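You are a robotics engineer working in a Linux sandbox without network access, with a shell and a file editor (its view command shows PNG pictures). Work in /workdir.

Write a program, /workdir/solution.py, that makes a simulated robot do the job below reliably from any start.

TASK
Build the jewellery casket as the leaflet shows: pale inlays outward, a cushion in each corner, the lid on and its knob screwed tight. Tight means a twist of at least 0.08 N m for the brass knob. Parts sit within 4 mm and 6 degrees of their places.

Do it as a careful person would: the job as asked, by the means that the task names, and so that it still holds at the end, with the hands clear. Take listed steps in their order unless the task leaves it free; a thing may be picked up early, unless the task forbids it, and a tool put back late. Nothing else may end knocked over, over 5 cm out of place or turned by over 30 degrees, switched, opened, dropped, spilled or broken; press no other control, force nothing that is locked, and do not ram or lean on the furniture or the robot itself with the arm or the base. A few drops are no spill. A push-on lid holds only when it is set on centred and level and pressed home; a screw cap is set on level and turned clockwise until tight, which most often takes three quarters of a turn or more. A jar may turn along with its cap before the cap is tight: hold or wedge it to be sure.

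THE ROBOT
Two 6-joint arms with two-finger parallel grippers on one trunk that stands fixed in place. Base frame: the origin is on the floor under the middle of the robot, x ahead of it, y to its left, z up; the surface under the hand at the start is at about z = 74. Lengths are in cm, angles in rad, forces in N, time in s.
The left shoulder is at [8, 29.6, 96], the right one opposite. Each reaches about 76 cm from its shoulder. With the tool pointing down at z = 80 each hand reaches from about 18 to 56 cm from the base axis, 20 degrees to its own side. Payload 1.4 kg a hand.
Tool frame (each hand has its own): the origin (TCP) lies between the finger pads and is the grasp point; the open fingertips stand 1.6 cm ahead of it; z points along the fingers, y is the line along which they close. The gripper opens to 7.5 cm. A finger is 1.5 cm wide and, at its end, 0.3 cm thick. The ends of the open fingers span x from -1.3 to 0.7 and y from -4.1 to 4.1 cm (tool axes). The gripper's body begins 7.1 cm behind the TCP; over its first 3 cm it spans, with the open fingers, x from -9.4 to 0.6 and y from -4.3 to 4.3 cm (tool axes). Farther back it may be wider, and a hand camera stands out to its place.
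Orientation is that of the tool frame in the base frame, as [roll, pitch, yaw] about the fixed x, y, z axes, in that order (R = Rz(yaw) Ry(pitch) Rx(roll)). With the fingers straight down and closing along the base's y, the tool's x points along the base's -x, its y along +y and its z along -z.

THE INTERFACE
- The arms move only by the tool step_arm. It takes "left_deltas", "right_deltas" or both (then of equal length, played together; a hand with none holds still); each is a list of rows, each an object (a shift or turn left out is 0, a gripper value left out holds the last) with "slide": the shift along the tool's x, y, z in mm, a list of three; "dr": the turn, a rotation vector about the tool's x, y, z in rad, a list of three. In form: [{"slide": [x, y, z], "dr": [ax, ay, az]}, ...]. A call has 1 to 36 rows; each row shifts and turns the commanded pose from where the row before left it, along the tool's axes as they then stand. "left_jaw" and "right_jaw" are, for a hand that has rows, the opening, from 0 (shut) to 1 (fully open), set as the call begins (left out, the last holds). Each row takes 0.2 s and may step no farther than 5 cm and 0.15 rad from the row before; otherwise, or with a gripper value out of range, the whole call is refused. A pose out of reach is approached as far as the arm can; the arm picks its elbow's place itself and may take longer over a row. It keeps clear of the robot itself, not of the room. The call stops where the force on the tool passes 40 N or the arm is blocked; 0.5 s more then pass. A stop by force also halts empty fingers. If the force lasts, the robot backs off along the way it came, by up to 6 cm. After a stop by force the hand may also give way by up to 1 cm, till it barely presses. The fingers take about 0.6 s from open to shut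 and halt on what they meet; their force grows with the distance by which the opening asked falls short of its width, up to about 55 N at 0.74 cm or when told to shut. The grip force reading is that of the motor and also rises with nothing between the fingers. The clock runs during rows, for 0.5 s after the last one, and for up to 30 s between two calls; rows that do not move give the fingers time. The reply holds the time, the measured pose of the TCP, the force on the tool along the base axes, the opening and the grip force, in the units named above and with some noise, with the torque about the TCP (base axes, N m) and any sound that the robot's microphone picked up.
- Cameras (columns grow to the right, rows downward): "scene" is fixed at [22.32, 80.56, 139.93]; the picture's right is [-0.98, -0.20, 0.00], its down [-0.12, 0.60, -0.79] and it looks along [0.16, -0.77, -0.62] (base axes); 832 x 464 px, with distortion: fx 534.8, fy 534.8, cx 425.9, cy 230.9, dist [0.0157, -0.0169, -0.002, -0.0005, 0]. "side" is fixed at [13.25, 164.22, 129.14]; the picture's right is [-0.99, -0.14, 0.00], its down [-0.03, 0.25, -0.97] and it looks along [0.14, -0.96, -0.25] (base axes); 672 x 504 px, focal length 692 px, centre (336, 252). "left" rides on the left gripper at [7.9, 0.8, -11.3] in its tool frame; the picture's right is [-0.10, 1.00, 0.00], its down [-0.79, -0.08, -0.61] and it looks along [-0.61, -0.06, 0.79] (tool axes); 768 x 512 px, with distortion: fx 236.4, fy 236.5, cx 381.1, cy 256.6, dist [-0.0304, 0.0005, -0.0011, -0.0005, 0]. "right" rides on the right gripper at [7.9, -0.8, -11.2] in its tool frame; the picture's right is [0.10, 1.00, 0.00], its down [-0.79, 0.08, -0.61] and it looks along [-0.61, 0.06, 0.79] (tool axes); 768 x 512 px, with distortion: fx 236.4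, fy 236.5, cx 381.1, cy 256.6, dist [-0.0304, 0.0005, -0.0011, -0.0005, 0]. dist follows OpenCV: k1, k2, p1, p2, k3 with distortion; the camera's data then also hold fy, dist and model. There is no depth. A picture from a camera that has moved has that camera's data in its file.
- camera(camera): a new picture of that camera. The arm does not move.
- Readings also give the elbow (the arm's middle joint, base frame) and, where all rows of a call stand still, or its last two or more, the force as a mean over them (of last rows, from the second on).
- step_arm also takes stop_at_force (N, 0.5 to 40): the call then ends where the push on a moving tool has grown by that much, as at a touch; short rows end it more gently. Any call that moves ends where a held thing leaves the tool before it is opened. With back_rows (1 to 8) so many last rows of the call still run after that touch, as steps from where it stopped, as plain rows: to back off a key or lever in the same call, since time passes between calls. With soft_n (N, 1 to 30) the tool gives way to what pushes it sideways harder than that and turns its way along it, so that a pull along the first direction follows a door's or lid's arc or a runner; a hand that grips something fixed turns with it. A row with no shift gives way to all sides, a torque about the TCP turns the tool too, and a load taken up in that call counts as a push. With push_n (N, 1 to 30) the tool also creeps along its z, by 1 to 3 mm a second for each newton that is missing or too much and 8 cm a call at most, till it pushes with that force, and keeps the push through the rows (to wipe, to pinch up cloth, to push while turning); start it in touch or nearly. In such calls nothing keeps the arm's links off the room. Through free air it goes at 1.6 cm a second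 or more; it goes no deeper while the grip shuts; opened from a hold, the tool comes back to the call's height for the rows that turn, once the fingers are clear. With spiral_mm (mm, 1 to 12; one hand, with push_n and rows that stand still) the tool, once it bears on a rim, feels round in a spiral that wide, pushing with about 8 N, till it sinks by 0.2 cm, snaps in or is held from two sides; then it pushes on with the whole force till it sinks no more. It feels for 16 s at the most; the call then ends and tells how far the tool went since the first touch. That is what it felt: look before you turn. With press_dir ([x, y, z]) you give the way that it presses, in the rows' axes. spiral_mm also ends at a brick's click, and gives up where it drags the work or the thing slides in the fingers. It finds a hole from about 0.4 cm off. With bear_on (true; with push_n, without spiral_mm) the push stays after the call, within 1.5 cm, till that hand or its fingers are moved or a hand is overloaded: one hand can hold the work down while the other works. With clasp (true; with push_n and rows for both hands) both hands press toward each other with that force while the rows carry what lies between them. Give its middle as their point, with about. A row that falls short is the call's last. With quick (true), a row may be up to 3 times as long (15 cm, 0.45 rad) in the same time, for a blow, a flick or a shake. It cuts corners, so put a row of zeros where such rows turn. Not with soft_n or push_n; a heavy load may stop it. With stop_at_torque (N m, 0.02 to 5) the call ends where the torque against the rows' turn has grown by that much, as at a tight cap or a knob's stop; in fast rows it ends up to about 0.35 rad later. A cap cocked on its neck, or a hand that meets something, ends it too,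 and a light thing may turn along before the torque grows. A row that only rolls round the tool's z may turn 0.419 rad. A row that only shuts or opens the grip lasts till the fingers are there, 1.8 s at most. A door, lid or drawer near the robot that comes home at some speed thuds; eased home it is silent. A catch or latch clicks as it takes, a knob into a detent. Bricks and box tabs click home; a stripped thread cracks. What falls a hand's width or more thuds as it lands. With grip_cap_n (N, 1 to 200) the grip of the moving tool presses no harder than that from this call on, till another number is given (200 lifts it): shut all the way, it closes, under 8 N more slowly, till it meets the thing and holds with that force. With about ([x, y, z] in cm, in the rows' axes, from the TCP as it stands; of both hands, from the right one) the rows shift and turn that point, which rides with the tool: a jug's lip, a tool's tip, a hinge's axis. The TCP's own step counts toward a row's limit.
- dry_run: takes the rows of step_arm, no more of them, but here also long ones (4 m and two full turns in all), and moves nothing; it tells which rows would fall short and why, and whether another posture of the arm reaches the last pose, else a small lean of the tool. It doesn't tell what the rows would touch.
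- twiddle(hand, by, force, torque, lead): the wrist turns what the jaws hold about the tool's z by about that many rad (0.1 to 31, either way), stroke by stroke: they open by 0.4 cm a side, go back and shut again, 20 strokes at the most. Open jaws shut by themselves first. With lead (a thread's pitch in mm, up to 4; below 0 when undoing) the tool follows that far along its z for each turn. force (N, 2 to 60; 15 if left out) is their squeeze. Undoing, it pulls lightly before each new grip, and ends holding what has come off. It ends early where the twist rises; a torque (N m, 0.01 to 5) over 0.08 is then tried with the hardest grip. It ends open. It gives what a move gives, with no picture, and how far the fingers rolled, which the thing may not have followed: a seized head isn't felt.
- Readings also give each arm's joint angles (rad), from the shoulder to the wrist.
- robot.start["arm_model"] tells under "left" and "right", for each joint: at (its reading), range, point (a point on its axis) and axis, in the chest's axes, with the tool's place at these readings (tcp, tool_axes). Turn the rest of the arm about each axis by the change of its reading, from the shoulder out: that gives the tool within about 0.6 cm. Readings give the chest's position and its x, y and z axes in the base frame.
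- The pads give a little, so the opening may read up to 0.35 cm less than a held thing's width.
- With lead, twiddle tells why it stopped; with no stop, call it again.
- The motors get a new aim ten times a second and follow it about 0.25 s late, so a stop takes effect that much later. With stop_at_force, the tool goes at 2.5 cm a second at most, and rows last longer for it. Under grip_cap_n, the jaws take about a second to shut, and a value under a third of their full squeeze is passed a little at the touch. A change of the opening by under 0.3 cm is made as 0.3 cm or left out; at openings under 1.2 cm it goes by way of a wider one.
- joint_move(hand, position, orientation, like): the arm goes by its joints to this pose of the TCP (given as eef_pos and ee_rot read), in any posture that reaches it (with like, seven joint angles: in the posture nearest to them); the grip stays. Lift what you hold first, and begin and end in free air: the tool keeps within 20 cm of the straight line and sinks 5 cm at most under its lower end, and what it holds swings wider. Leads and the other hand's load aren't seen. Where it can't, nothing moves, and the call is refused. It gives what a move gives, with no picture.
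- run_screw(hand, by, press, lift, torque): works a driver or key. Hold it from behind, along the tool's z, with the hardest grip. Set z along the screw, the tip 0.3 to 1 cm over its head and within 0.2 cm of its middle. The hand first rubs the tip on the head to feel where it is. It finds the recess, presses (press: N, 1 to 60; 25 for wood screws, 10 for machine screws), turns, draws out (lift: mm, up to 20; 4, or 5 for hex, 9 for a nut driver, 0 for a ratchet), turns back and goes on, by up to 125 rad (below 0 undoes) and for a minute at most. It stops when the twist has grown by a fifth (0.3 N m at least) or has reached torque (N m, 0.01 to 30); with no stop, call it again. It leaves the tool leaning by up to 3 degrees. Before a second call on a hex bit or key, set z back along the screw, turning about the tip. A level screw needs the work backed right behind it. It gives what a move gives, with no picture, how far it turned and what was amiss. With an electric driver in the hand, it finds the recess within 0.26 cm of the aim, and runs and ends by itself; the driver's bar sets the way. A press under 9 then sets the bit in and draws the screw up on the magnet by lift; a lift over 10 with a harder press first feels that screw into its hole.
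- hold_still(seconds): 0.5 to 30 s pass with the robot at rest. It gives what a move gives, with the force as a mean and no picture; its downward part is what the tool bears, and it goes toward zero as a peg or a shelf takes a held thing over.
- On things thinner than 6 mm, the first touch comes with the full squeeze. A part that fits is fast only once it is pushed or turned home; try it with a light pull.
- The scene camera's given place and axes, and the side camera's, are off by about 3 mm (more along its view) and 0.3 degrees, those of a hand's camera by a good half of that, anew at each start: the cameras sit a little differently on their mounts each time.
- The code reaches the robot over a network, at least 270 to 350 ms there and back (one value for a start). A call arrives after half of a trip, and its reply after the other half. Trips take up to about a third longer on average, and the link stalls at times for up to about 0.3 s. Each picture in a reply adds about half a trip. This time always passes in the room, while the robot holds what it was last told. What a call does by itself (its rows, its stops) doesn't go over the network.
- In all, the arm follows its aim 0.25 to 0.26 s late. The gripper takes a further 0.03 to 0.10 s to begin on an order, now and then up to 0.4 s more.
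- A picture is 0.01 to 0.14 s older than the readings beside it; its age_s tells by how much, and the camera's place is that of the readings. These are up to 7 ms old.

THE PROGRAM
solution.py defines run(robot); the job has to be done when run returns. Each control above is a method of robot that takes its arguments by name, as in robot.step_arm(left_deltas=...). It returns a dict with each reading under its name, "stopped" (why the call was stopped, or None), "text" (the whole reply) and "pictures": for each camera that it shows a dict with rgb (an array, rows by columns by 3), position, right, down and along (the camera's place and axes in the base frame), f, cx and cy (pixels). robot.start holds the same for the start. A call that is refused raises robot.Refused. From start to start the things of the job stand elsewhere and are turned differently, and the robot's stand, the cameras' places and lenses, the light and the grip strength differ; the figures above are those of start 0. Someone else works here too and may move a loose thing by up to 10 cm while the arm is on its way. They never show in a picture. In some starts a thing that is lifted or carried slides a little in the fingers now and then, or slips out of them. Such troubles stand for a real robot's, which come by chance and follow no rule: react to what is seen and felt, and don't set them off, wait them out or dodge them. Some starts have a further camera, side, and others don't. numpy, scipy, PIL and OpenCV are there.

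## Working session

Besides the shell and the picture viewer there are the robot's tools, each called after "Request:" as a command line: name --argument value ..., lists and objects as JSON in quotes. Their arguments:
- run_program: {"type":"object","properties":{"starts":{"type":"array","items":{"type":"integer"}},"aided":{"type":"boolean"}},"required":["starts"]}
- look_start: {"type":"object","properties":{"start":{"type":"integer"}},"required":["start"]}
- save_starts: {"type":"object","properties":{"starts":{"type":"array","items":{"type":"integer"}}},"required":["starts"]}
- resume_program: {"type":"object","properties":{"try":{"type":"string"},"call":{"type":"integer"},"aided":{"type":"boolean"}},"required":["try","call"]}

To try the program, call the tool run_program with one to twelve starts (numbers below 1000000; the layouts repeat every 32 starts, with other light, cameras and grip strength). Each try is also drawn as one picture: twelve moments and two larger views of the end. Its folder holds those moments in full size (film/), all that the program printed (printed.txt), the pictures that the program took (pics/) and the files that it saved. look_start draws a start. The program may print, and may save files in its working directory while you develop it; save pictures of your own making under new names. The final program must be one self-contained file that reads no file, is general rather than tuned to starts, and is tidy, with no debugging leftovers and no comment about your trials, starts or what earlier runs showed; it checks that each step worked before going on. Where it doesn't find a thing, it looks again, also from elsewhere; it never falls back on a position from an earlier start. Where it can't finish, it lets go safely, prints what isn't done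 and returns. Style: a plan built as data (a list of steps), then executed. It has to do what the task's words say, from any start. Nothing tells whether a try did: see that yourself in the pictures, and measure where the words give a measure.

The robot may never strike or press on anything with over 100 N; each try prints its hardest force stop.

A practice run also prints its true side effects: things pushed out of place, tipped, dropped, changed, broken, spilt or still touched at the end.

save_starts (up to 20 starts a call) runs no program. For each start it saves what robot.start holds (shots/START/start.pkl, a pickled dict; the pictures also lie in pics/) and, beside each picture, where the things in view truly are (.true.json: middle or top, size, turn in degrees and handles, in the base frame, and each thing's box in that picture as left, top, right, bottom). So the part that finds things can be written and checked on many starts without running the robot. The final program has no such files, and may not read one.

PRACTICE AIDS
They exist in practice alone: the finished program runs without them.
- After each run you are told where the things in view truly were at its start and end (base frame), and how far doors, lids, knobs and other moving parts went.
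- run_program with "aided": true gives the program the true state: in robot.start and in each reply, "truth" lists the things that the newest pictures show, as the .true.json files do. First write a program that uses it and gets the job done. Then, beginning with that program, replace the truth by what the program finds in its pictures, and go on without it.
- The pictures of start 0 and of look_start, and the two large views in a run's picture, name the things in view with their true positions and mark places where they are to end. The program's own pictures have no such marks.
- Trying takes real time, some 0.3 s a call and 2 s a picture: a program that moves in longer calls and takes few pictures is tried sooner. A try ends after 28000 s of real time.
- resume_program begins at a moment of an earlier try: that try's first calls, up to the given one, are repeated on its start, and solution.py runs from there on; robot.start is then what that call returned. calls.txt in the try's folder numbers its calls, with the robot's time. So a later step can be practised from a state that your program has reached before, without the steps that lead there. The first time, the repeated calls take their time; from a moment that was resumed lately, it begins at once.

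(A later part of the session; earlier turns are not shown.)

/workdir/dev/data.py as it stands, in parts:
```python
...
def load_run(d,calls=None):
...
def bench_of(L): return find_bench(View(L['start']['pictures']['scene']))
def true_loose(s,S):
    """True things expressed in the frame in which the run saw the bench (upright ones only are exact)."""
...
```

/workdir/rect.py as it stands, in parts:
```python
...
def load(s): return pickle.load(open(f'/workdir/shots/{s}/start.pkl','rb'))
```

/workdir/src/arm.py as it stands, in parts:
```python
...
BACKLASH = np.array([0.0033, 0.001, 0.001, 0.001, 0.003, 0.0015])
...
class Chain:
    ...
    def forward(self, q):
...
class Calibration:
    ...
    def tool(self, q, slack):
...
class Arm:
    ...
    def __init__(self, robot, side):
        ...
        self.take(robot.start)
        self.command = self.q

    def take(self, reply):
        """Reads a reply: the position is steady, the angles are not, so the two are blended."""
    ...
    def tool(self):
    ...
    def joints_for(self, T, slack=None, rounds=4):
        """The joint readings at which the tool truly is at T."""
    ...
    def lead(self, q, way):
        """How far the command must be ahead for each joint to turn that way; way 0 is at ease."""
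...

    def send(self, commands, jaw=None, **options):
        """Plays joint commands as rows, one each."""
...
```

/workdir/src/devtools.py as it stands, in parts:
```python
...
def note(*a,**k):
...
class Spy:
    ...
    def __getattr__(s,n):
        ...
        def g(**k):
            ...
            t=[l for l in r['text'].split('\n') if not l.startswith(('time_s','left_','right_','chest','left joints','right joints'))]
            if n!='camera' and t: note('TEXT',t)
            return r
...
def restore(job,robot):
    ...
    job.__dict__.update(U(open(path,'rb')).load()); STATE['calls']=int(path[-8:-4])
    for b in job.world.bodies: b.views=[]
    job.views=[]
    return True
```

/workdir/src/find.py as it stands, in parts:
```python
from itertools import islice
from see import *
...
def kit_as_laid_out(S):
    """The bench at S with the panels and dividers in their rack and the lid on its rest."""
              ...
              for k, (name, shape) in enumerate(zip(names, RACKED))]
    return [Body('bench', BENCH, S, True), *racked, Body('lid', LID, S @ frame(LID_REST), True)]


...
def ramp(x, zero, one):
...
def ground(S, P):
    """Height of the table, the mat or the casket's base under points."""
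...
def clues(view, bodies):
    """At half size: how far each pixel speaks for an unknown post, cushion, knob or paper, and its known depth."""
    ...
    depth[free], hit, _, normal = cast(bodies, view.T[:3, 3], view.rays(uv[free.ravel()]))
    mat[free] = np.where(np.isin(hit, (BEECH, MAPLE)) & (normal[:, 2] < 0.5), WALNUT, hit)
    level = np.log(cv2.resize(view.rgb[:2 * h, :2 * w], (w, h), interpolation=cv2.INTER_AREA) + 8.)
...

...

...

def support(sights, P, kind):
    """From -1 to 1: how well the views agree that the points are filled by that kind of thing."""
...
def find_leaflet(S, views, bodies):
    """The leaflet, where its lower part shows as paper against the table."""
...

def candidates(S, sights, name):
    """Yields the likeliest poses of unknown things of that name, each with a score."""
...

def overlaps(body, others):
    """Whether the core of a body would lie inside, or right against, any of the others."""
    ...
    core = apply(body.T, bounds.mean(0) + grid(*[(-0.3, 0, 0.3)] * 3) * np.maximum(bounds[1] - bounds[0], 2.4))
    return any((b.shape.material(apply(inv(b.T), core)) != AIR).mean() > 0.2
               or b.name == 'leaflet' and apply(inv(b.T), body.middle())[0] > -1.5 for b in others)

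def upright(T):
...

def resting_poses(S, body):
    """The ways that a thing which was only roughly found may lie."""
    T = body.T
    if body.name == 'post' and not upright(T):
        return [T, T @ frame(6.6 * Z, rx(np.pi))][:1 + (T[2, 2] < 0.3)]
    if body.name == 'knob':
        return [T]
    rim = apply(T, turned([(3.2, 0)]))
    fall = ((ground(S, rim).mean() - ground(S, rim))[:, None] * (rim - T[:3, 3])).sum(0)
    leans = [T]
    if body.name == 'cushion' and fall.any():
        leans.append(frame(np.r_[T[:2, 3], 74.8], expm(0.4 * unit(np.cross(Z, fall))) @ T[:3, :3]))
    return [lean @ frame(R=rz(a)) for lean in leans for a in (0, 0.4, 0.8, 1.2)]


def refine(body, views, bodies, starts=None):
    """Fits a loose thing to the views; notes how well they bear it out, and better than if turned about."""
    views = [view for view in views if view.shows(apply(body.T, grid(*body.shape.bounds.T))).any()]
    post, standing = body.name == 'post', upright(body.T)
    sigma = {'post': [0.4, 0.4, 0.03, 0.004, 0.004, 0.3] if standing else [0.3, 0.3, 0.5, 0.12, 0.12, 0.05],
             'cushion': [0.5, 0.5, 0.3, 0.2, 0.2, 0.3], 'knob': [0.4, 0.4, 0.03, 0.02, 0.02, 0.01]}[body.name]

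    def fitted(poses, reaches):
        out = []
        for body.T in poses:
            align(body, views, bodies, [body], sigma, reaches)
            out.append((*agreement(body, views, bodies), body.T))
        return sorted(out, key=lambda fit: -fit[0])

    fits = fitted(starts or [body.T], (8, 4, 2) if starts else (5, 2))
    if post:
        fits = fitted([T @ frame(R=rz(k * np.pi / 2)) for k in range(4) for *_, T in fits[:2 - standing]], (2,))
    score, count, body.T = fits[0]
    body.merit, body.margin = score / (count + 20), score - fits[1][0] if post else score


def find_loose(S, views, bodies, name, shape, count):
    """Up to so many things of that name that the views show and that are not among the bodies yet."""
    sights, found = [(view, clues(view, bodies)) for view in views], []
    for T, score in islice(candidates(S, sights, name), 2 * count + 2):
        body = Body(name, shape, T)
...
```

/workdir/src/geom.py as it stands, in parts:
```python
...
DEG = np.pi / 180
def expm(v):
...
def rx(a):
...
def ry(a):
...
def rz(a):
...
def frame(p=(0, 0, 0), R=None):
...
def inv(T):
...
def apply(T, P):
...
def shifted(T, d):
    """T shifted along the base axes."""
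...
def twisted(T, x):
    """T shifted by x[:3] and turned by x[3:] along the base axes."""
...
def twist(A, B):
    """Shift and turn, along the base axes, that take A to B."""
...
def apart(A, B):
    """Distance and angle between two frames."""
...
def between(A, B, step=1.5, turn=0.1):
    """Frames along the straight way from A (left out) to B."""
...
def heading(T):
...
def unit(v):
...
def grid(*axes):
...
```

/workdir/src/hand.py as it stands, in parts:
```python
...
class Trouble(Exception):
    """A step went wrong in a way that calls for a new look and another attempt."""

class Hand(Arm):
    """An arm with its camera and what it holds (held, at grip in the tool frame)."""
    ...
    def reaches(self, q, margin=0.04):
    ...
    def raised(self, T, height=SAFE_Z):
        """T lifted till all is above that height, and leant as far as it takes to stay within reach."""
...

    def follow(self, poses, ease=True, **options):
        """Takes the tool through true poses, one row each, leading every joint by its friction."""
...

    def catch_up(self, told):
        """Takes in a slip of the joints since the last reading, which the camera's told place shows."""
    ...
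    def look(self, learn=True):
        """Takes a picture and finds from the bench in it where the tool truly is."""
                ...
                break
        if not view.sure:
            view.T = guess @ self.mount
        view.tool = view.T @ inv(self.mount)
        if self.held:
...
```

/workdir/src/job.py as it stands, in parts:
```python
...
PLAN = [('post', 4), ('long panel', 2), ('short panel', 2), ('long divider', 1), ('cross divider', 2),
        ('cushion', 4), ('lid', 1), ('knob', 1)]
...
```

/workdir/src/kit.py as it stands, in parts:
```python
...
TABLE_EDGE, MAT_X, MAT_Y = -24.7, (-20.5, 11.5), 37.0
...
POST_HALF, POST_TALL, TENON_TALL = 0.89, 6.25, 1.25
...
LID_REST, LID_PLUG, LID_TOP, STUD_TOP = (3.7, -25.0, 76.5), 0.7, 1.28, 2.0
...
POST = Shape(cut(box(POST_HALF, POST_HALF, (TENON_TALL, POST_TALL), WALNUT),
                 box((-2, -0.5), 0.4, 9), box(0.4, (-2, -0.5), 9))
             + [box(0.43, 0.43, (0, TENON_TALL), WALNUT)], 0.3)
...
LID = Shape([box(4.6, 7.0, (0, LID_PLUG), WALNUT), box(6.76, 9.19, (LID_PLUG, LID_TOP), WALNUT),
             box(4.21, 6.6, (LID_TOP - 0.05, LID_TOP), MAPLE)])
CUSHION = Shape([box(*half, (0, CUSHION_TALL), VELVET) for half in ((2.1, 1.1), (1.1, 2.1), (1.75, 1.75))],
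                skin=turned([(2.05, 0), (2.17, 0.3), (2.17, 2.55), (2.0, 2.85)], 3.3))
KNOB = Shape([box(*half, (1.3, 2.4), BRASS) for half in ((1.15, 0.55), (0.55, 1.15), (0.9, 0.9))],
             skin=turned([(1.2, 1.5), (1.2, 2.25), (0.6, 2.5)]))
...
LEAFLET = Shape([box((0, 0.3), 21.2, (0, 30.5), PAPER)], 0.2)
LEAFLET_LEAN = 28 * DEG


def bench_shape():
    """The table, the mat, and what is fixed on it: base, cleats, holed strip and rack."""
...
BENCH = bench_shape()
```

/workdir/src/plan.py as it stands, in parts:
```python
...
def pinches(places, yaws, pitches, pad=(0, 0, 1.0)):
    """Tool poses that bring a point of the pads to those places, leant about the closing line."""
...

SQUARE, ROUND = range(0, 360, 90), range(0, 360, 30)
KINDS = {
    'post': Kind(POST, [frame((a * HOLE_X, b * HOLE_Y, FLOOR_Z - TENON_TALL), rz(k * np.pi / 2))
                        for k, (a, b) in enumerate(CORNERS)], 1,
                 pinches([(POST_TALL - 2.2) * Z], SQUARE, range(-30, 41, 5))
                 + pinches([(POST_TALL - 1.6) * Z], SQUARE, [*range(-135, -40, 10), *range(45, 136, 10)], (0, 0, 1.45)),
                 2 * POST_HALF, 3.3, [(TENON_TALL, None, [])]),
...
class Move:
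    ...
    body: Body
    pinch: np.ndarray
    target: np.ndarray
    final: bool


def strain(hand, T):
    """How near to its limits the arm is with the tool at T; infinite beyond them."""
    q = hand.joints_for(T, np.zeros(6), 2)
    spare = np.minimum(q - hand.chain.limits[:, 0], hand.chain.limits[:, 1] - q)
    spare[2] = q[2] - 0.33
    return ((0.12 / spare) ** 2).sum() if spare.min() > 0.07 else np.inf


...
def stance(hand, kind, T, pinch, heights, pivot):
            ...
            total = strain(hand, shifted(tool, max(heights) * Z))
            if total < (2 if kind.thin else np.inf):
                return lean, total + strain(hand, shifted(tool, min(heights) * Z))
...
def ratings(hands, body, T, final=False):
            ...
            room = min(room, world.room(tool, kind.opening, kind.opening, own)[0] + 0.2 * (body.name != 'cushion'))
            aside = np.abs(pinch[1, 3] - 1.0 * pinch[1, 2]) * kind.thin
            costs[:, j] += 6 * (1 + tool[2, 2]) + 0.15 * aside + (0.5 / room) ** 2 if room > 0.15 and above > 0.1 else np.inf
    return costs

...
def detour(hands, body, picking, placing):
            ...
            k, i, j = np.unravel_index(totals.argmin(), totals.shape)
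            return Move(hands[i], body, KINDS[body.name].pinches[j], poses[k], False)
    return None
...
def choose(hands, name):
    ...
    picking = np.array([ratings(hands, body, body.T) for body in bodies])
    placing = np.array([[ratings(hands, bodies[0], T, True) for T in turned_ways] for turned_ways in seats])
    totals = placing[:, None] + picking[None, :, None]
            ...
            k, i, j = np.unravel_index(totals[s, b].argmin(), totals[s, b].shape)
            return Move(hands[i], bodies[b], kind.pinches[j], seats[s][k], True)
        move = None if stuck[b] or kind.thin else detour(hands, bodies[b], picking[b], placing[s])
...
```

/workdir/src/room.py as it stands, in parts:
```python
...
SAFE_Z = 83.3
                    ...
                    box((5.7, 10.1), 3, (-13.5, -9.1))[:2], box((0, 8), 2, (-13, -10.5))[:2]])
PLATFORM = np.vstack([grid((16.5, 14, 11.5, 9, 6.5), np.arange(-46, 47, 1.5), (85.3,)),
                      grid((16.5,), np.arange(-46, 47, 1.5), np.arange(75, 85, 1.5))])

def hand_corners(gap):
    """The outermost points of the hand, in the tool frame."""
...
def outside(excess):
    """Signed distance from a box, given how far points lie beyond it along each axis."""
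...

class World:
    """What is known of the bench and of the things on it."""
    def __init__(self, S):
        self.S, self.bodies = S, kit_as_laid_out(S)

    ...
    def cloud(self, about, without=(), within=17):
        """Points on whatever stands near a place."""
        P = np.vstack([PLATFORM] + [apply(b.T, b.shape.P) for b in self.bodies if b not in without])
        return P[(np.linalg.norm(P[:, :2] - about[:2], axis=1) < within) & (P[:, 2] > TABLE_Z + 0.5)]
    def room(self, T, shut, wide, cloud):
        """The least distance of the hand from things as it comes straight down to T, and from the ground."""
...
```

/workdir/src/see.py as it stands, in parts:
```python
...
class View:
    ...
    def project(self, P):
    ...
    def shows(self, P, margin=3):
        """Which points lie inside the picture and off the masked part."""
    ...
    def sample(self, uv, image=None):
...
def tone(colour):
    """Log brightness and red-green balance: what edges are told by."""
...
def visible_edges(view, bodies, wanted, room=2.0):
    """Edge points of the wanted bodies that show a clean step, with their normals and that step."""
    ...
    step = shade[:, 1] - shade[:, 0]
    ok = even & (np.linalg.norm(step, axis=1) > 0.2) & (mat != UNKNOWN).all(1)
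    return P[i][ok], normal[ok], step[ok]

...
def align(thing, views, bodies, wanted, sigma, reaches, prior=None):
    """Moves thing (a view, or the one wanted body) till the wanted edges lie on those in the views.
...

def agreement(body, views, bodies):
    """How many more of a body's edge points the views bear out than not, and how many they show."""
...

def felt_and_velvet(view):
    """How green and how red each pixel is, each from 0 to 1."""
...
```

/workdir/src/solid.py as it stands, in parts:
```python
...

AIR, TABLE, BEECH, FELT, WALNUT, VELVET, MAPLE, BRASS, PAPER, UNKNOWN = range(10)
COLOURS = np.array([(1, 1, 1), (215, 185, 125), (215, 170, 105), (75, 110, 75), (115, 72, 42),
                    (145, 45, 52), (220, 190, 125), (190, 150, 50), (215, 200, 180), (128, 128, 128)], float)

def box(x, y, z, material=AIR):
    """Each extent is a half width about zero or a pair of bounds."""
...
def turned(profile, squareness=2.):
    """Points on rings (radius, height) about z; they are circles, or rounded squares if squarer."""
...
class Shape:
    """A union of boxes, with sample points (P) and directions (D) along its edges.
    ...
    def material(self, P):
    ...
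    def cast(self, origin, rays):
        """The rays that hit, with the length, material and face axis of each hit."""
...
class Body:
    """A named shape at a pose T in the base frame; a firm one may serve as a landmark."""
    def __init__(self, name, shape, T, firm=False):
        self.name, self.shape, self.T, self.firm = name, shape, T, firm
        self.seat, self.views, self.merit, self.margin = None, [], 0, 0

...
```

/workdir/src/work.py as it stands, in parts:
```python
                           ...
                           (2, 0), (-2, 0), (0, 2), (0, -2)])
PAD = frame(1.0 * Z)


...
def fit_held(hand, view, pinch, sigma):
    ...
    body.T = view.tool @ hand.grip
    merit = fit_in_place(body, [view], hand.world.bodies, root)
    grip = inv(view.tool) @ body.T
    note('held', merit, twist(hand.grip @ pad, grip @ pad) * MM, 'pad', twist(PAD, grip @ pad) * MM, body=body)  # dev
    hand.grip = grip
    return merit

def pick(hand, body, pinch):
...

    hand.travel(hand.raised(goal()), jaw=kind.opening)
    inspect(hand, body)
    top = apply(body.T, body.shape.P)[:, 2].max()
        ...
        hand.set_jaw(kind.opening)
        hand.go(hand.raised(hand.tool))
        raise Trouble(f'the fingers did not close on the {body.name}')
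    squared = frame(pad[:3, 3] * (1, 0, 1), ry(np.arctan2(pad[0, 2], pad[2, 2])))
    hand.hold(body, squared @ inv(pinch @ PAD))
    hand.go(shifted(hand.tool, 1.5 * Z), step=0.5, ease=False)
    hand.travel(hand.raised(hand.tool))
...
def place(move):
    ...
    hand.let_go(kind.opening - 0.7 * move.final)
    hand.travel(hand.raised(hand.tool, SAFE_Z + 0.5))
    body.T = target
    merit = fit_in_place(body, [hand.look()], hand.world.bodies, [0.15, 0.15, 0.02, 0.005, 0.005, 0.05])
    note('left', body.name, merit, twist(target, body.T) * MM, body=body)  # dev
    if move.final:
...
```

View /workdir/v/a.png

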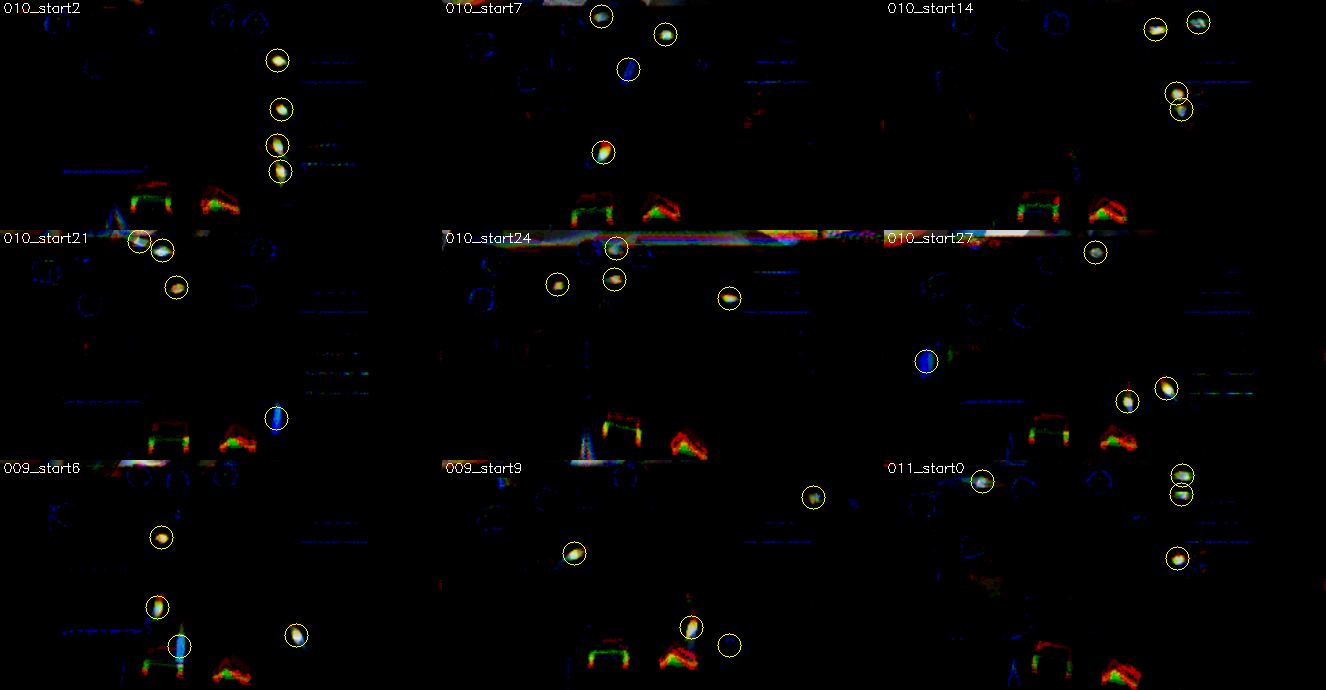

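```bash
cd /workdir; python3 - <<'EOF'
p='src/solid.py'; s=open(p).read()
s=s.replace("""AIR, TABLE, BEECH, FELT, WALNUT, VELVET, MAPLE, BRASS, PAPER, UNKNOWN = range(10)""","""AIR, TABLE, BEECH, FELT, WALNUT, VELVET, MAPLE, BRASS, PAPER, STEEL, UNKNOWN = range(11)""")
s=s.replace("(215, 200, 180), (128, 128, 128)], float)","(215, 200, 180), (70, 70, 72),\n                    (190, 170, 150)], float)")
open(p,'w').write(s)
p='src/kit.py'; s=open(p).read()
s=s.replace("LEAFLET_LEAN = 28 * DEG\n","LEAFLET_LEAN = 28 * DEG\n# The shelf that the robot's arms stand on, in the base frame.\nPLATFORM = Shape([box((-8, 16.5), 46, (80, 85.3), STEEL)], 0.4)\n")
open(p,'w').write(s)
p='src/see.py'; s=open(p).read()
s=s.replace("""& (mat != UNKNOWN).all(1)
""","""& ((mat != UNKNOWN).all(1) | (not wanted[0].firm))
""")
a=s.index("def agreement("); b=s.index("def felt_and_velvet")
s=s[:a]+'''def agreement(body, views, bodies, shifts=np.zeros((1, 3))):
    """For each shift, how many more of a body's edge points the views bear out than not; and how many they show."""
    total, count = np.zeros(len(shifts)), 0
    for view in views:
        P, normal, step = visible_edges(view, bodies, [body], 1.5)
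        if len(P):
            line = view.project(P + shifts[:, None])[:, :, None] + np.array([-2, -1, 1, 2])[:, None] * normal[:, None]
            tones = tone(view.sample(line.reshape(len(shifts), -1, 2))).reshape(len(shifts), -1, 4, 2)
            rise = ((tones[:, :, 2:] - tones[:, :, :2]) * unit(step)[:, None]).sum(3).max(2)
            total += (np.clip(rise / (0.6 * np.linalg.norm(step, axis=1).clip(0, 0.6)), -0.3, 1) - 0.45).sum(1)
            count += len(P)
    return total, count


def merit(body, views, bodies):
    """About 0.3 for a body that is where the views show it, and below zero for one that is not."""
    score, count = agreement(body, views, bodies)
    return score[0] / (count + 20)


'''+s[b:]
open(p,'w').write(s)
p='src/find.py'; s=open(p).read()
s=s.replace("""    return [Body('bench', BENCH, S, True), *racked, Body('lid', LID, S @ frame(LID_REST), True)]""","""    return [Body('bench', BENCH, S, True), *racked, Body('lid', LID, S @ frame(LID_REST), True)]""")
s=s.replace("np.isin(hit, (BEECH, MAPLE)) & (normal[:, 2] < 0.5), WALNUT, hit)","np.isin(hit, (BEECH, MAPLE)) & (normal[:, 2] < 0.5) | (hit == STEEL), WALNUT, hit)")
a=s.index("def candidates("); b=s.index("def overlaps(")
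s=s[:a]+'''def candidates(S, sights, bodies, name):
    """Yields the likeliest poses of unknown things of that name, each with a score."""
    cell, heights = 0.3, np.arange(0.8, 6, 0.7)
    xs, ys = np.arange(max(TABLE_EDGE - 1, 16.6 - S[0, 3]), 24, cell), np.arange(-48, 48, cell)
    P = apply(S, grid(xs, ys, (0,)))
    P[:, 2] = ground(S, P)
    P, layers = P.reshape(len(xs), len(ys), 3), {}

    def filled(points, least=-1):
        """For each place on the ground, the mean support at these points about it."""
        total = 0
        for x, y, z in points:
            k = np.abs(heights - z).argmin()
            if k not in layers:
                layer = support(sights, P + heights[k] * Z, ('post', 'cushion', 'knob').index(name))
                for leaflet in (b for b in bodies if b.name == 'leaflet'):
                    behind, along, _ = np.moveaxis(apply(inv(leaflet.T), P + heights[k] * Z), -1, 0)
                    layer[(behind > -0.5) & (np.abs(along) < 21)] = -0.3
                layers[k] = np.pad(cv2.blur(layer.astype(np.float32), (3, 3)), 16)
            i, j = 16 + round(x / cell), 16 + round(y / cell)
            total = total + layers[k][i:i + len(xs), j:j + len(ys)].clip(least)
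        return total / len(points)

    if name == 'post':
        poses = [np.eye(4)] + [frame(z * Z, rz(yaw) @ ry(tilt * DEG)) @ frame(-3.3 * Z)
                               for z, tilt in ((POST_HALF, 90), (1.9, 90), (2.5, 60))
                               for yaw in np.arange(12 if tilt == 90 else 24) * np.pi / 12]
        core, around = grid((0,), (0,), (1.5, 2.5, 3.5, 4.5, 5.5)), grid((0,), (-1.9, 1.9), (1.5, 3.5, 5.5))
        scores = [np.minimum(filled(apply(T, core[:3])), filled(apply(T, core[2:]))) - 0.1 * (T[2, 3] > 1 or T[2, 2] > 0.1)
                  - filled(np.vstack([apply(T, around), apply(T, around @ rz(np.pi / 2))[3:]]), 0) for T in poses]
        scores[0] += 0.2
    else:
        inner, outer, levels = (1.5, 3.6, (0.8, 2.2)) if name == 'cushion' else (0.8, 2.4, (1.5, 2.2))
        poses = [np.eye(4)]
        scores = [filled(turned([(r, z) for r in (inner / 2, inner) for z in levels])[::5])
                  - filled(turned([(outer, z) for z in levels])[::4], 0)]
    scores = np.array([cv2.GaussianBlur(score, (0, 0), 1) for score in scores]) * (xs > TABLE_EDGE + 0.3)[:, None]
    while scores.max() > 0.05:
        k, i, j = np.unravel_index(scores.argmax(), scores.shape)
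        yield frame(P[i, j], S[:3, :3]) @ poses[k], scores.max()
        reach = {'post': 3.4 if k else 2, 'cushion': 3.8, 'knob': 2.5}[name]
        scores[:, np.linalg.norm(P - P[i, j], axis=2) < reach] = 0


'''+s[b:]
s=s.replace('''    return any((b.shape.material(apply(inv(b.T), core)) != AIR).mean() > 0.2
               or b.name == 'leaflet' and apply(inv(b.T), body.middle())[0] > -1.5 for b in others)''','''    return any((b.shape.material(apply(inv(b.T), core)) != AIR).mean() > 0.2 for b in others)''')
a=s.index("def resting_poses(")
s=s[:a]+'''def resting_poses(S, body):
    """The ways that a thing which was only roughly found may lie."""
    T = body.T
    if body.name == 'post' and not upright(T):
        middle = frame(3.3 * Z)
        ends = [T, T @ frame(6.6 * Z, rx(np.pi))][:1 + (T[2, 2] < 0.3)]
        return [end @ middle @ frame(R=rx(a)) @ inv(middle) for end in ends for a in (-0.1, 0, 0.1)]
    if body.name == 'knob':
        return [T]
    rim = apply(T, turned([(3.2, 0)]))
    fall = ((ground(S, rim).mean() - ground(S, rim))[:, None] * (rim - T[:3, 3])).sum(0)
    leans = [T]
    if body.name == 'cushion' and fall.any():
        leans.append(frame(np.r_[T[:2, 3], 74.8], expm(0.4 * unit(np.cross(Z, fall))) @ T[:3, :3]))
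    return [lean @ frame(R=rz(a)) for lean in leans for a in np.arange(5) * np.pi / 10]


def turn_by_grooves(post, views, bodies):
    """Turns a post about its axis by quarters till its grooves are where the views have uneven faces."""
    across, votes = (-0.66, 0.66, -0.24, 0, 0.24), np.zeros(4)
    others = [b for b in bodies if b is not post]
    patches = [(grid((-POST_HALF,), across, np.arange(2, 5.8, 0.6)), -X), (grid((-0.74, -0.66), across, (POST_TALL,)), Z)]
    for k, view, (patch, normal) in product(range(4), views, patches):
        T, eye = post.T @ frame(R=rz(k * np.pi / 2)), view.T[:3, 3]
        P = apply(T, patch)
        facing = unit(eye - P.mean(0)) @ T[:3, :3] @ normal
        if facing > 0.3 and view.shows(P).all() and (cast(others, eye, P - eye)[0] > 1).all():
            uv, rim = view.project(P), np.abs(patch[:, 1]) > 0.5
            tones = tone(view.sample(uv[None])[0])
            middle = [tones[patch[:, 1] == a].mean(0) - tones[rim].mean(0) for a in across[2:]]
            size = np.linalg.norm(uv[patch[:, 1] == across[0]] - uv[patch[:, 1] == across[1]], axis=1).mean()
            votes[k] += ramp(size, 3, 15) * facing * (ramp(np.linalg.norm(middle, axis=1).mean(), 0.02, 0.25) - 0.25)
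    k = (votes + np.roll(votes, -1)).argmax()
    post.T, post.margin = post.T @ frame(R=rz(k * np.pi / 2)), np.abs(votes[:2] - votes[2:]).min()


def refine(body, views, bodies, starts=None, span=0.3):
    """Fits a strewn thing to the views, from the best of some poses and of shifts within a span."""
    views = [view for view in views if view.shows(apply(body.T, grid(*body.shape.bounds.T))).any()]
    sigma = {'post': [0.4, 0.4, 0.03, 0.004, 0.004, 0.3] if upright(body.T) else [0.3, 0.3, 0.5, 0.12, 0.12, 0.05],
             'cushion': [0.5, 0.5, 0.3, 0.2, 0.2, 0.3], 'knob': [0.4, 0.4, 0.03, 0.02, 0.02, 0.01]}[body.name]
    shifts, tried = grid(*[np.arange(-span, span + 0.01, 0.15)] * 2, (0,)), []
    for body.T in starts or [body.T]:
        scores, _ = agreement(body, views, bodies, shifts)
        tried.append((scores.max(), shifted(body.T, shifts[scores.argmax()])))
    fits = []
    for _, body.T in sorted(tried, key=lambda fit: -fit[0])[:1 if upright(body.T) and body.name != 'cushion' else 3]:
        align(body, views, bodies, [body], sigma, (5, 3, 2))
        fits.append((agreement(body, views, bodies)[0], body.T))
    body.T = max(fits, key=lambda fit: fit[0])[1]
    if body.name == 'post':
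        turn_by_grooves(body, views, bodies)
        align(body, views, bodies, [body], sigma, (2,))
    body.merit = merit(body, views, bodies)


def find_loose(S, views, bodies, name, shape, count):
    """Up to so many things of that name that the views show and that are not among the bodies yet."""
    sights, found = [(view, clues(view, bodies)) for view in views], []
    for T, score in islice(candidates(S, sights, bodies, name), 2 * count + 3):
        body = Body(name, shape, T)
        if score < 0.1 or len(found) >= count and score + 0.4 < found[count - 1][0]:
            break
        known = bodies + [b for _, b in found]
        refine(body, views, known + [body], resting_poses(S, body), 0.9)
        note('candidate', name, score, body.merit, body.margin, apply(inv(S), body.middle()), body.T[2, 2], overlaps(body, known))  # dev
        if body.merit > 0.04 and not overlaps(body, known):
            found = sorted(found + [(score + body.merit, body)], key=lambda f: -f[0])
    return [body for _, body in found[:count]]
'''
s=s.replace("from itertools import islice","from itertools import islice, product")
open(p,'w').write(s)
p='src/room.py'; s=open(p).read()
a=s.index("PLATFORM = np"); b=s.index("def hand_corners")
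s=s[:a]+'''# The points of the hand that the controller keeps away from the robot's own body.
GUARDED = np.array([(9.4, 0, -11.3), (7.9, 0, -15), (-8.6, 0, -11), *grid((-9.4, 0), (-5.2, 5.2), (-4.3,)),
                    *grid((0,), (-3.5, 3.5), (1.5,))])


'''+s[b:]
s=s.replace('''class World:''','''def body_distance(T):
    """About how far a hand at T is from being held back by the platform or an arm's foot."""
    x, y, z = apply(T, GUARDED).T
    return min(outside(np.c_[x - 17.1, np.abs(y) - 46, z - 86.2]).min(),
               outside(np.c_[np.hypot(x - 6, np.abs(y) - 30) - 6.7, z - 103]).min())


class World:''')
s=s.replace("self.S, self.bodies = S, kit_as_laid_out(S)","self.S, self.bodies = S, [*kit_as_laid_out(S), Body('platform', PLATFORM, np.eye(4))]")
s=s.replace("P = np.vstack([PLATFORM] + [apply(b.T, b.shape.P) for b in self.bodies if b not in without])","P = np.vstack([apply(b.T, b.shape.P) for b in self.bodies if b not in without])")
open(p,'w').write(s)
EOF
cat > t4.py <<'EOF'
import sys; sys.path.insert(0,'dev')
from data import *
for d in sys.argv[1:]:
    s=int(d.split('start')[1]); L=load_run(d,lambda c:c<31 if d[:3]<'011' else c<21); S=bench_of(L); W=World(S); t=time.time(); V=L['views']; tr=true_loose(s,S)
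    kinds=(('cushion',CUSHION,4),('knob',KNOB,1),('post',POST,4))
    if os.path.exists(f'v/pre_{d}.pkl') and not os.environ.get('ALL'): W.bodies+=[Body(n,dict(leaflet=LEAFLET,cushion=CUSHION,knob=KNOB)[n],T) for n,T in pickle.load(open(f'v/pre_{d}.pkl','rb'))]; kinds=kinds[2:]
    else: W.bodies.append(find_leaflet(S,V,W.bodies))
    for name,shape,n in kinds:
        t=time.time(); line=d+' '+name; NOTES.clear()
        for b in find_loose(S,V,W.bodies,name,shape,n):
            W.bodies.append(b); mid=b.middle()
            if name=='knob': line+=f' {b.merit:.2f}'; continue
            k,T,tt=min([x for x in tr if x[0]==name],key=lambda x:np.linalg.norm(x[1][:3,3]-mid)); per=360 if name=='post' else 90; e=np.linalg.norm(mid-T[:3,3])*10
            line+=f" | {b.merit:.2f} "+(f"{e:.1f}mm y{((heading(b.T)-heading(T))/DEG+per/2)%per-per/2:.0f}"+(f" t{np.arccos(b.T[2,2].clip(-1,1))/DEG:.0f}/{tt['tilt']}" if tt['tilt'] or b.T[2,2]<.99 else '')+(f" m{b.margin:.1f}" if name=='post' else '') if e<50 else f"X{apply(inv(S),mid)[:2].round()}")
        print(line,f'{time.time()-t:.0f}s',' '.join(f'{a[2]:.2f}/{a[3]:.2f}' for _,a,_ in NOTES),flush=True)
EOF
export OMP_NUM_THREADS=1; (python3 t4.py 010_start2 010_start7 010_start14 010_start21 011_start0 > v/o1.txt 2>&1 & python3 t4.py 010_start24 010_start27 009_start6 009_start9 > v/o2.txt 2>&1; wait); cat v/o1.txt v/o2.txt
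```

```text
010_start2 post | 0.50 0.2mm y-0 m1.7 | 0.50 0.2mm y0 m1.4 | 0.47 0.1mm y0 m1.6 | 0.44 0.6mm y0 m0.9 8s 0.88/0.50 0.80/0.47 0.80/0.44 0.78/0.50
010_start7 post | 0.48 0.3mm y1 m1.3 | 0.39 0.2mm y-0 m3.2 | 0.29 0.2mm y-1 m2.6 | 0.32 0.6mm y0 t90/90 m0.1 11s 0.84/0.48 0.76/0.39 0.48/0.29 0.32/0.07 0.28/0.32 0.26/-0.06
010_start14 post | 0.38 0.3mm y-1 m3.0 | 0.31 0.2mm y1 m1.5 | 0.40 0.2mm y0 m1.5 | 0.39 0.3mm y0 m2.9 9s 0.76/0.38 0.73/0.31 0.52/0.17 0.45/0.40 0.35/0.39
010_start21 post | 0.47 0.2mm y0 m1.7 | 0.39 0.2mm y-2 m2.9 | 0.40 1.0mm y-175 t91/90 m0.0 | 0.31 0.3mm y-1 m2.2 8s 0.66/0.39 0.61/0.47 0.53/0.31 0.51/0.40
011_start0 post | 0.39 0.3mm y1 m0.8 | 0.45 0.5mm y2 m1.8 | 0.45 0.3mm y-1 m2.9 | 0.38 0.5mm y1 m2.5 7s 0.79/0.39 0.52/0.45 0.49/0.45 0.48/0.38
010_start24 post | 0.48 0.4mm y-1 m2.0 | 0.44 0.1mm y-0 m3.2 | 0.43 0.1mm y0 m2.2 | 0.25 0.2mm y0 m1.9 9s 0.64/0.25 0.64/0.48 0.62/0.43 0.61/0.44 0.54/-0.03
010_start27 post | 0.45 0.8mm y-3 m0.7 | 0.18 10.7mm y-3 m0.1 | 0.41 0.3mm y0 m3.9 | 0.44 0.5mm y-130 t91/90 m0.0 8s 0.92/0.45 0.80/0.18 0.47/0.41 0.41/0.44
009_start6 post | 0.48 0.4mm y-1 m1.3 | 0.48 0.2mm y-1 m0.9 | 0.46 0.3mm y-0 m0.7 | 0.33 1.3mm y28 t87/84 m0.1 8s 0.89/0.48 0.80/0.48 0.73/0.46 0.52/0.33
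009_start9 post | 0.42 0.1mm y-1 m1.5 | 0.36 1.4mm y11 m0.5 | 0.30 0.5mm y-1 m1.7 | 0.12 X[ 17. -10.] 9s 0.83/0.42 0.75/0.36 0.49/0.12 0.44/0.30 0.33/0.15 0.22/0.30
```

```bash
cd /workdir; python3 - <<'EOF'
p='src/find.py'; s=open(p).read()
s=s.replace("if score < 0.1 or len(found) >= count and score + 0.4 < found[count - 1][0]:","if score < 0.1 or len(found) >= count and score + 0.6 < found[count - 1][0]:")
s=s.replace("resting_poses(S, body), 0.9)","resting_poses(S, body), 1.35)").replace("[(score + body.merit, body)]","[(score + 2.5 * body.merit, body)]").replace("score + 0.6 < found","score + 0.8 < found")
open(p,'w').write(s)

p='src/arm.py'; s=open(p).read()
a=s.index("    def send(self")
s=s[:a]+'''    def rows(self, commands, step=4.8, turn=0.145):
        """The rows that take the tool's command through joint commands."""
        rows, last = [], self.chain.forward(self.command)
        for q in commands:
            for T in between(last, self.chain.forward(q), step, turn):
                x = twist(np.eye(4), inv(last) @ T)
                rows.append({'slide': (10 * x[:3]).tolist(), 'dr': x[3:].tolist()})
                last = T
        return rows

    def permits(self, commands):
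        """Whether the controller would play these commands in full."""
        rows = self.rows(commands[::-1 - len(commands) // 36][::-1], 400, 7)
        return 'fall short' not in self.robot.dry_run(**{self.side + '_deltas': rows})['text']

    def send(self, commands, jaw=None, **options):
        """Plays joint commands; tells why they were cut short, if they were."""
        rows = self.rows(commands)
        if jaw is not None:
            options[self.side + '_jaw'] = float(np.clip(jaw / 7.5, 0, 1))
        for i in range(0, len(rows), 36):
            self.take(self.robot.step_arm(**{self.side + '_deltas': rows[i:i + 36]}, **options))
            if self.reply['stopped'] or 'out of reach' in self.reply['text']:
                self.command, self.astray = self.q, True
                return self.reply['stopped'] or 'out of reach'
        self.command = commands[-1]
        return None

    def rebase(self):
        """Makes the command known again; to be done in free air."""
        q = self.q + self.lead(self.q, 0)
        T = self.chain.forward(q)
        self.take(self.robot.joint_move(hand=self.side, position=T[:3, 3].tolist(),
                                        orientation=Rotation.from_matrix(T[:3, :3]).as_euler('xyz').tolist()))
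        self.command, self.astray = q, False
'''
s=s.replace("        self.command = self.q\n\n    def take","        self.command, self.astray = self.q, False\n\n    def take")
open(p,'w').write(s)

p='src/hand.py'; s=open(p).read()
a=s.index("    def follow(self"); b=s.index("    def catch_up")
s=s[:a]+'''    def commands(self, poses):
        """Joint commands that take the tool through true poses, leading every joint by its friction.

        Also gives the joints at the end, and the way that each turned last.
        """
        q, slack, way, commands = self.q, self.slack, np.zeros(6), []
        last = ([self.tool] + poses)[-2]
        if (np.array(apart(last, poses[-1])) > (0.5, 0.03)).any():
            poses = poses[:-1] + [twisted(last, twist(last, poses[-1]) * f) for f in (0.7, 0.92, 1)]
        for T in poses:
            new = self.joints_for(T, np.clip(slack + (self.joints_for(T, slack) - q) / BACKLASH, -1, 1))
            if not self.reaches(new, 0.01):
                raise Unreachable(f'the {self.side} arm cannot reach that far')
            slack, way = np.clip(slack + (new - q) / BACKLASH, -1, 1), np.clip(way + (new - q) / 0.002, -1, 1)
            q = new
            commands.append(q + self.lead(q, way))
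        if not self.permits(commands):
            raise Unreachable(f'the {self.side} arm would not be let there')
        return commands, q, way

    def follow(self, poses, free=True, **options):
        """Takes the tool through true poses; where it is free it must arrive, and is left at ease."""
        commands, q, way = self.commands(poses)
        self.play(commands + free * [commands[-1], q + self.lead(q, 0.5 * way)], **options)
        note('follow', self.side, len(poses), 'q err', ((self.q - q) * 1e3).round(), q=q, got=self.q, way=way, F=self.force)  # dev
        if free and np.abs(self.q - q).max() > 0.03:
            self.astray = True
            raise Trouble(f'the {self.side} arm did not arrive')

    def play(self, commands, **options):
        stopped = self.send(commands, **options)
        if stopped:
            raise Trouble(f'the {self.side} arm was stopped: {stopped}')

    def go(self, goal, step=1.5, **options):
        """Moves the tool along a straight line."""
        self.follow(between(self.tool, goal, step), **options)

    def route(self, goal, height=SAFE_Z):
        """Poses up, across above everything on the table, and down to the goal."""
        here = self.tool
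        A, B = self.raised(here, height), self.raised(goal, height)
        a, b = self.joints_for(A), self.joints_for(B)
        n = int(max(apart(A, B)[0] / 3, np.abs(b - a).max() / 0.11)) + 2
        across = [self.raised(self.calibration.tool(a + (b - a) * f, self.slack), height)
                  for f in np.interp(np.arange(1, n), (0, 1, n - 1, n), (0, 0.4 / n, 1 - 0.4 / n, 1))]
        for k, T in enumerate(across):
            while body_distance(across[k]) < min(2.5, max(body_distance(A), body_distance(B))):
                across[k] = self.raised(shifted(across[k], 0.3 * X), height)
        up = between(here, A, 1.2) if A[2, 3] > here[2, 3] else []
        down = between(B, goal, 1.2) if B[2, 3] > goal[2, 3] + 0.1 else []
        return [self.raised(T, 0) for T in up + across + [B] + down]

    def travel(self, goal, height=SAFE_Z, **options):
        self.follow(self.route(goal, height), **options)

    def rise(self, height=SAFE_Z):
        """Lifts the hand straight up, clear of everything."""
        poses = [self.raised(T, 0) for T in between(self.tool, self.raised(self.tool, height), 0.8)]
        self.follow(poses, free=False)
        if self.astray:
            self.rebase()

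'''+s[b:]
s=s.replace('''class Hand(Arm):''','''class Unreachable(Trouble):
    """A move was not begun, since the arm could not make it."""


class Hand(Arm):''')
open(p,'w').write(s)

p='src/plan.py'; s=open(p).read()
s=s.replace('''    return ((0.12 / spare) ** 2).sum() if spare.min() > 0.07 else np.inf
''','''    if spare.min() < 0.07:
        return np.inf
    return ((0.12 / spare) ** 2).sum() + max(0, 2.5 - body_distance(hand.chain.forward(q))) ** 2 / 2
''')
s=s.replace("if total < (2 if kind.thin else np.inf):","if total < (2.2 if kind.thin else 12):")
s=s.replace('''            aside = np.abs(pinch[1, 3] - 1.0 * pinch[1, 2]) * kind.thin
            costs[:, j] += 6 * (1 + tool[2, 2]) + 0.15 * aside + (0.5 / room) ** 2 if room > 0.15 and above > 0.1 else np.inf
''','''            aside = np.abs((pinch @ PAD)[1, 3]) * kind.thin
            looking_away = ramp(tool[:2, 0] @ (world.S[:2, 3] - tool[:2, 3]), 0, 20)
            costs[:, j] += (6 * (1 + tool[2, 2]) + 0.15 * aside + 1.5 * looking_away + (0.5 / room) ** 2
                            if room > 0.15 and above > 0.1 else np.inf)
''')
s=s.replace("SQUARE, ROUND = range","PAD = frame(1.0 * Z)\nSQUARE, ROUND = range")
s=s.replace("    pinch: np.ndarray\n    target","    grasp: int\n    target").replace("    final: bool\n\n\ndef strain","""    final: bool

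    @property
    def pinch(self):
        return KINDS[self.body.name].pinches[self.grasp]


def strain""")
s=s.replace("KINDS[body.name].pinches[j], poses[k]","j, poses[k]").replace("kind.pinches[j], seats[s][k]","j, seats[s][k]")
s=s.replace('''    placing = np.array([[rat''','''    for costs, body in zip(picking, bodies):
        for hand, j in body.barred:
            costs[hands.index(hand), j] = np.inf
    placing = np.array([[rat''')
open(p,'w').write(s)
p='src/solid.py'; s=open(p).read()
s=s.replace("self.seat, self.views, self.merit, self.margin = None, [], 0, 0","self.seat, self.barred, self.merit, self.margin = None, [], 0, 0")
open(p,'w').write(s)
p='src/devtools.py'; s=open(p).read()
s=s.replace("    for b in job.world.bodies: b.views=[]\n    job.views=[]\n","").replace("if n!='camera' and t:","if n not in('camera','dry_run') and t or 'short' in r['text']:")
open(p,'w').write(s)

p='src/work.py'; s=open(p).read()
s=s.replace("PAD = frame(1.0 * Z)\n","")
s=s.replace('''    score, count = agreement(body, views, bodies)
    return score / (count + 20)
''','''    return merit(body, views, bodies)
''')
s=s.replace('''    if not view.sure:
        raise Trouble(f'the bench does not show beside the {body.name}')
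''','')
s=s.replace("merit = fit_in_place(body, [view], hand.world.bodies, root)","worth = fit_in_place(body, [view], hand.world.bodies, root)").replace("note('held', merit,","note('held', worth,").replace("    hand.grip = grip\n    return merit","    hand.grip = grip\n    return worth")
s=s.replace("    merit = fit_in_place(body, [hand.look()]","    worth = fit_in_place(body, [hand.look()]").replace("note('left', body.name, merit,","note('left', body.name, worth,")
s=s.replace("ease=False","free=False")
s=s.replace('''    hand.travel(hand.raised(goal()), jaw=kind.opening)
''','''    hand.commands(hand.route(goal()))
    hand.travel(hand.raised(goal()), jaw=kind.opening)
''')
s=s.replace("        hand.go(hand.raised(hand.tool))\n","")
s=s.replace('''    hand.go(shifted(hand.tool, 1.5 * Z), step=0.5, free=False)
    hand.travel(hand.raised(hand.tool))
''','''    hand.go(shifted(hand.tool, 1.5 * Z), step=0.5, free=False)
    hand.rise()
''')
s=s.replace("    hand.travel(hand.raised(hand.tool, SAFE_Z + 0.5))\n","    hand.rise(SAFE_Z + 0.5)\n")
open(p,'w').write(s)

p='src/job.py'; s=open(p).read()
s=s.replace('''                    raise
                continue
''','''                    raise
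                if isinstance(trouble, Unreachable):
                    move.body.barred.append((move.hand, move.grasp))
                move.hand.rise()
                continue
''')
open(p,'w').write(s)
EOF
cat > solution.py <<'EOF'
import sys; sys.path.insert(0,'/workdir/src')
from job import *
PLAN[:]=PLAN[:6]
EOF
python3 t6.py 0
```

```text
0 [45. 10.] | L5>5 L20>20 L10>10 L5>5 | L10>10 L0>0 | L10>10 L0>0 | L0>0 | L10>10 L10>10 | L0>0 R20>20 L15>20 R27>10 | R25>25 | L20>20 18
```

Request:
run_program --starts '[0]'

```text
start 0: the program crashed; ended at 444 s after 342 calls; force stops 0; side effects: none; picture: runs/013_start0/film.png
truly, at the start (base frame, cm): corner post middle [40.5, 25.8, 78.2], turned 7.0 degrees; corner post middle [26.6, 26.7, 78.2], turned -94.0 degrees; corner post middle [22.3, 26.8, 77.1], turned -10.0 degrees; corner post middle [23.7, -16.6, 77.1], turned -48.0 degrees; long side panel middle [53.4, 34.5, 77.6], turned -90.0 degrees; long side panel middle [49.1, 34.5, 77.6], turned -90.0 degrees; short end panel middle [44.8, 34.5, 77.6], turned -90.0 degrees; short end panel middle [40.5, 34.5, 77.6], turned -90.0 degrees; long divider middle [36.2, 34.5, 76.8], turned -90.0 degrees; cross divider middle [31.9, 34.5, 76.8], turned -90.0 degrees; cross divider middle [27.6, 34.5, 76.8], turned -90.0 degrees; red velvet cushion middle [37.4, -18.9, 76.5], turned 177.0 degrees; red velvet cushion middle [28.7, -28.7, 76.0], turned 53.0 degrees; red velvet cushion middle [25.0, -7.8, 76.5], turned 69.0 degrees; red velvet cushion middle [23.4, 8.8, 76.2], turned 131.0 degrees; casket lid middle [48.7, -15.0, 77.5], turned -90.0 degrees
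truly, at the end (base frame, cm): corner post middle [50.5, 18.0, 78.6], turned 0.0 degrees; corner post middle [50.5, 2.0, 78.6], turned -90.0 degrees; corner post middle [22.3, 26.8, 77.1], turned -10.0 degrees; corner post middle [23.7, -16.6, 77.1], turned -48.0 degrees; long side panel middle [53.4, 34.5, 77.6], turned -90.0 degrees; long side panel middle [49.1, 34.5, 77.6], turned -90.0 degrees; short end panel middle [44.8, 34.5, 77.6], turned -90.0 degrees; short end panel middle [40.5, 34.5, 77.6], turned -90.0 degrees; long divider middle [36.2, 34.5, 76.8], turned -90.0 degrees; cross divider middle [31.9, 34.5, 76.8], turned -90.0 degrees; cross divider middle [27.6, 34.5, 76.8], turned -90.0 degrees; red velvet cushion middle [37.4, -18.9, 76.5], turned 177.0 degrees; red velvet cushion middle [28.7, -28.7, 76.0], turned 53.0 degrees; red velvet cushion middle [25.0, -7.8, 76.5], turned 69.0 degrees; red velvet cushion middle [23.4, 8.8, 76.1], turned 132.0 degrees; casket lid middle [48.7, -15.0, 77.5], turned -90.0 degrees
Traceback (most recent call last):
  File "/workdir/src/job.py", line 89, in run
    job.fit(name)
    ~~~~~~~^^^^^^
  File "/workdir/src/job.py", line 67, in fit
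    pick(move.hand, move.body, move.pinch)
    ~~~~^^^^^^^^^^^^^^^^^^^^^^^^^^^^^^^^^^
  File "/workdir/src/work.py", line 58, in pick
    inspect(hand, body)
    ~~~~~~~^^^^^^^^^^^^
  File "/workdir/src/work.py", line 27, in inspect
    raise Trouble(f'the {body.name} is not where it was seen')
hand.Trouble: the post is not where it was seen
```

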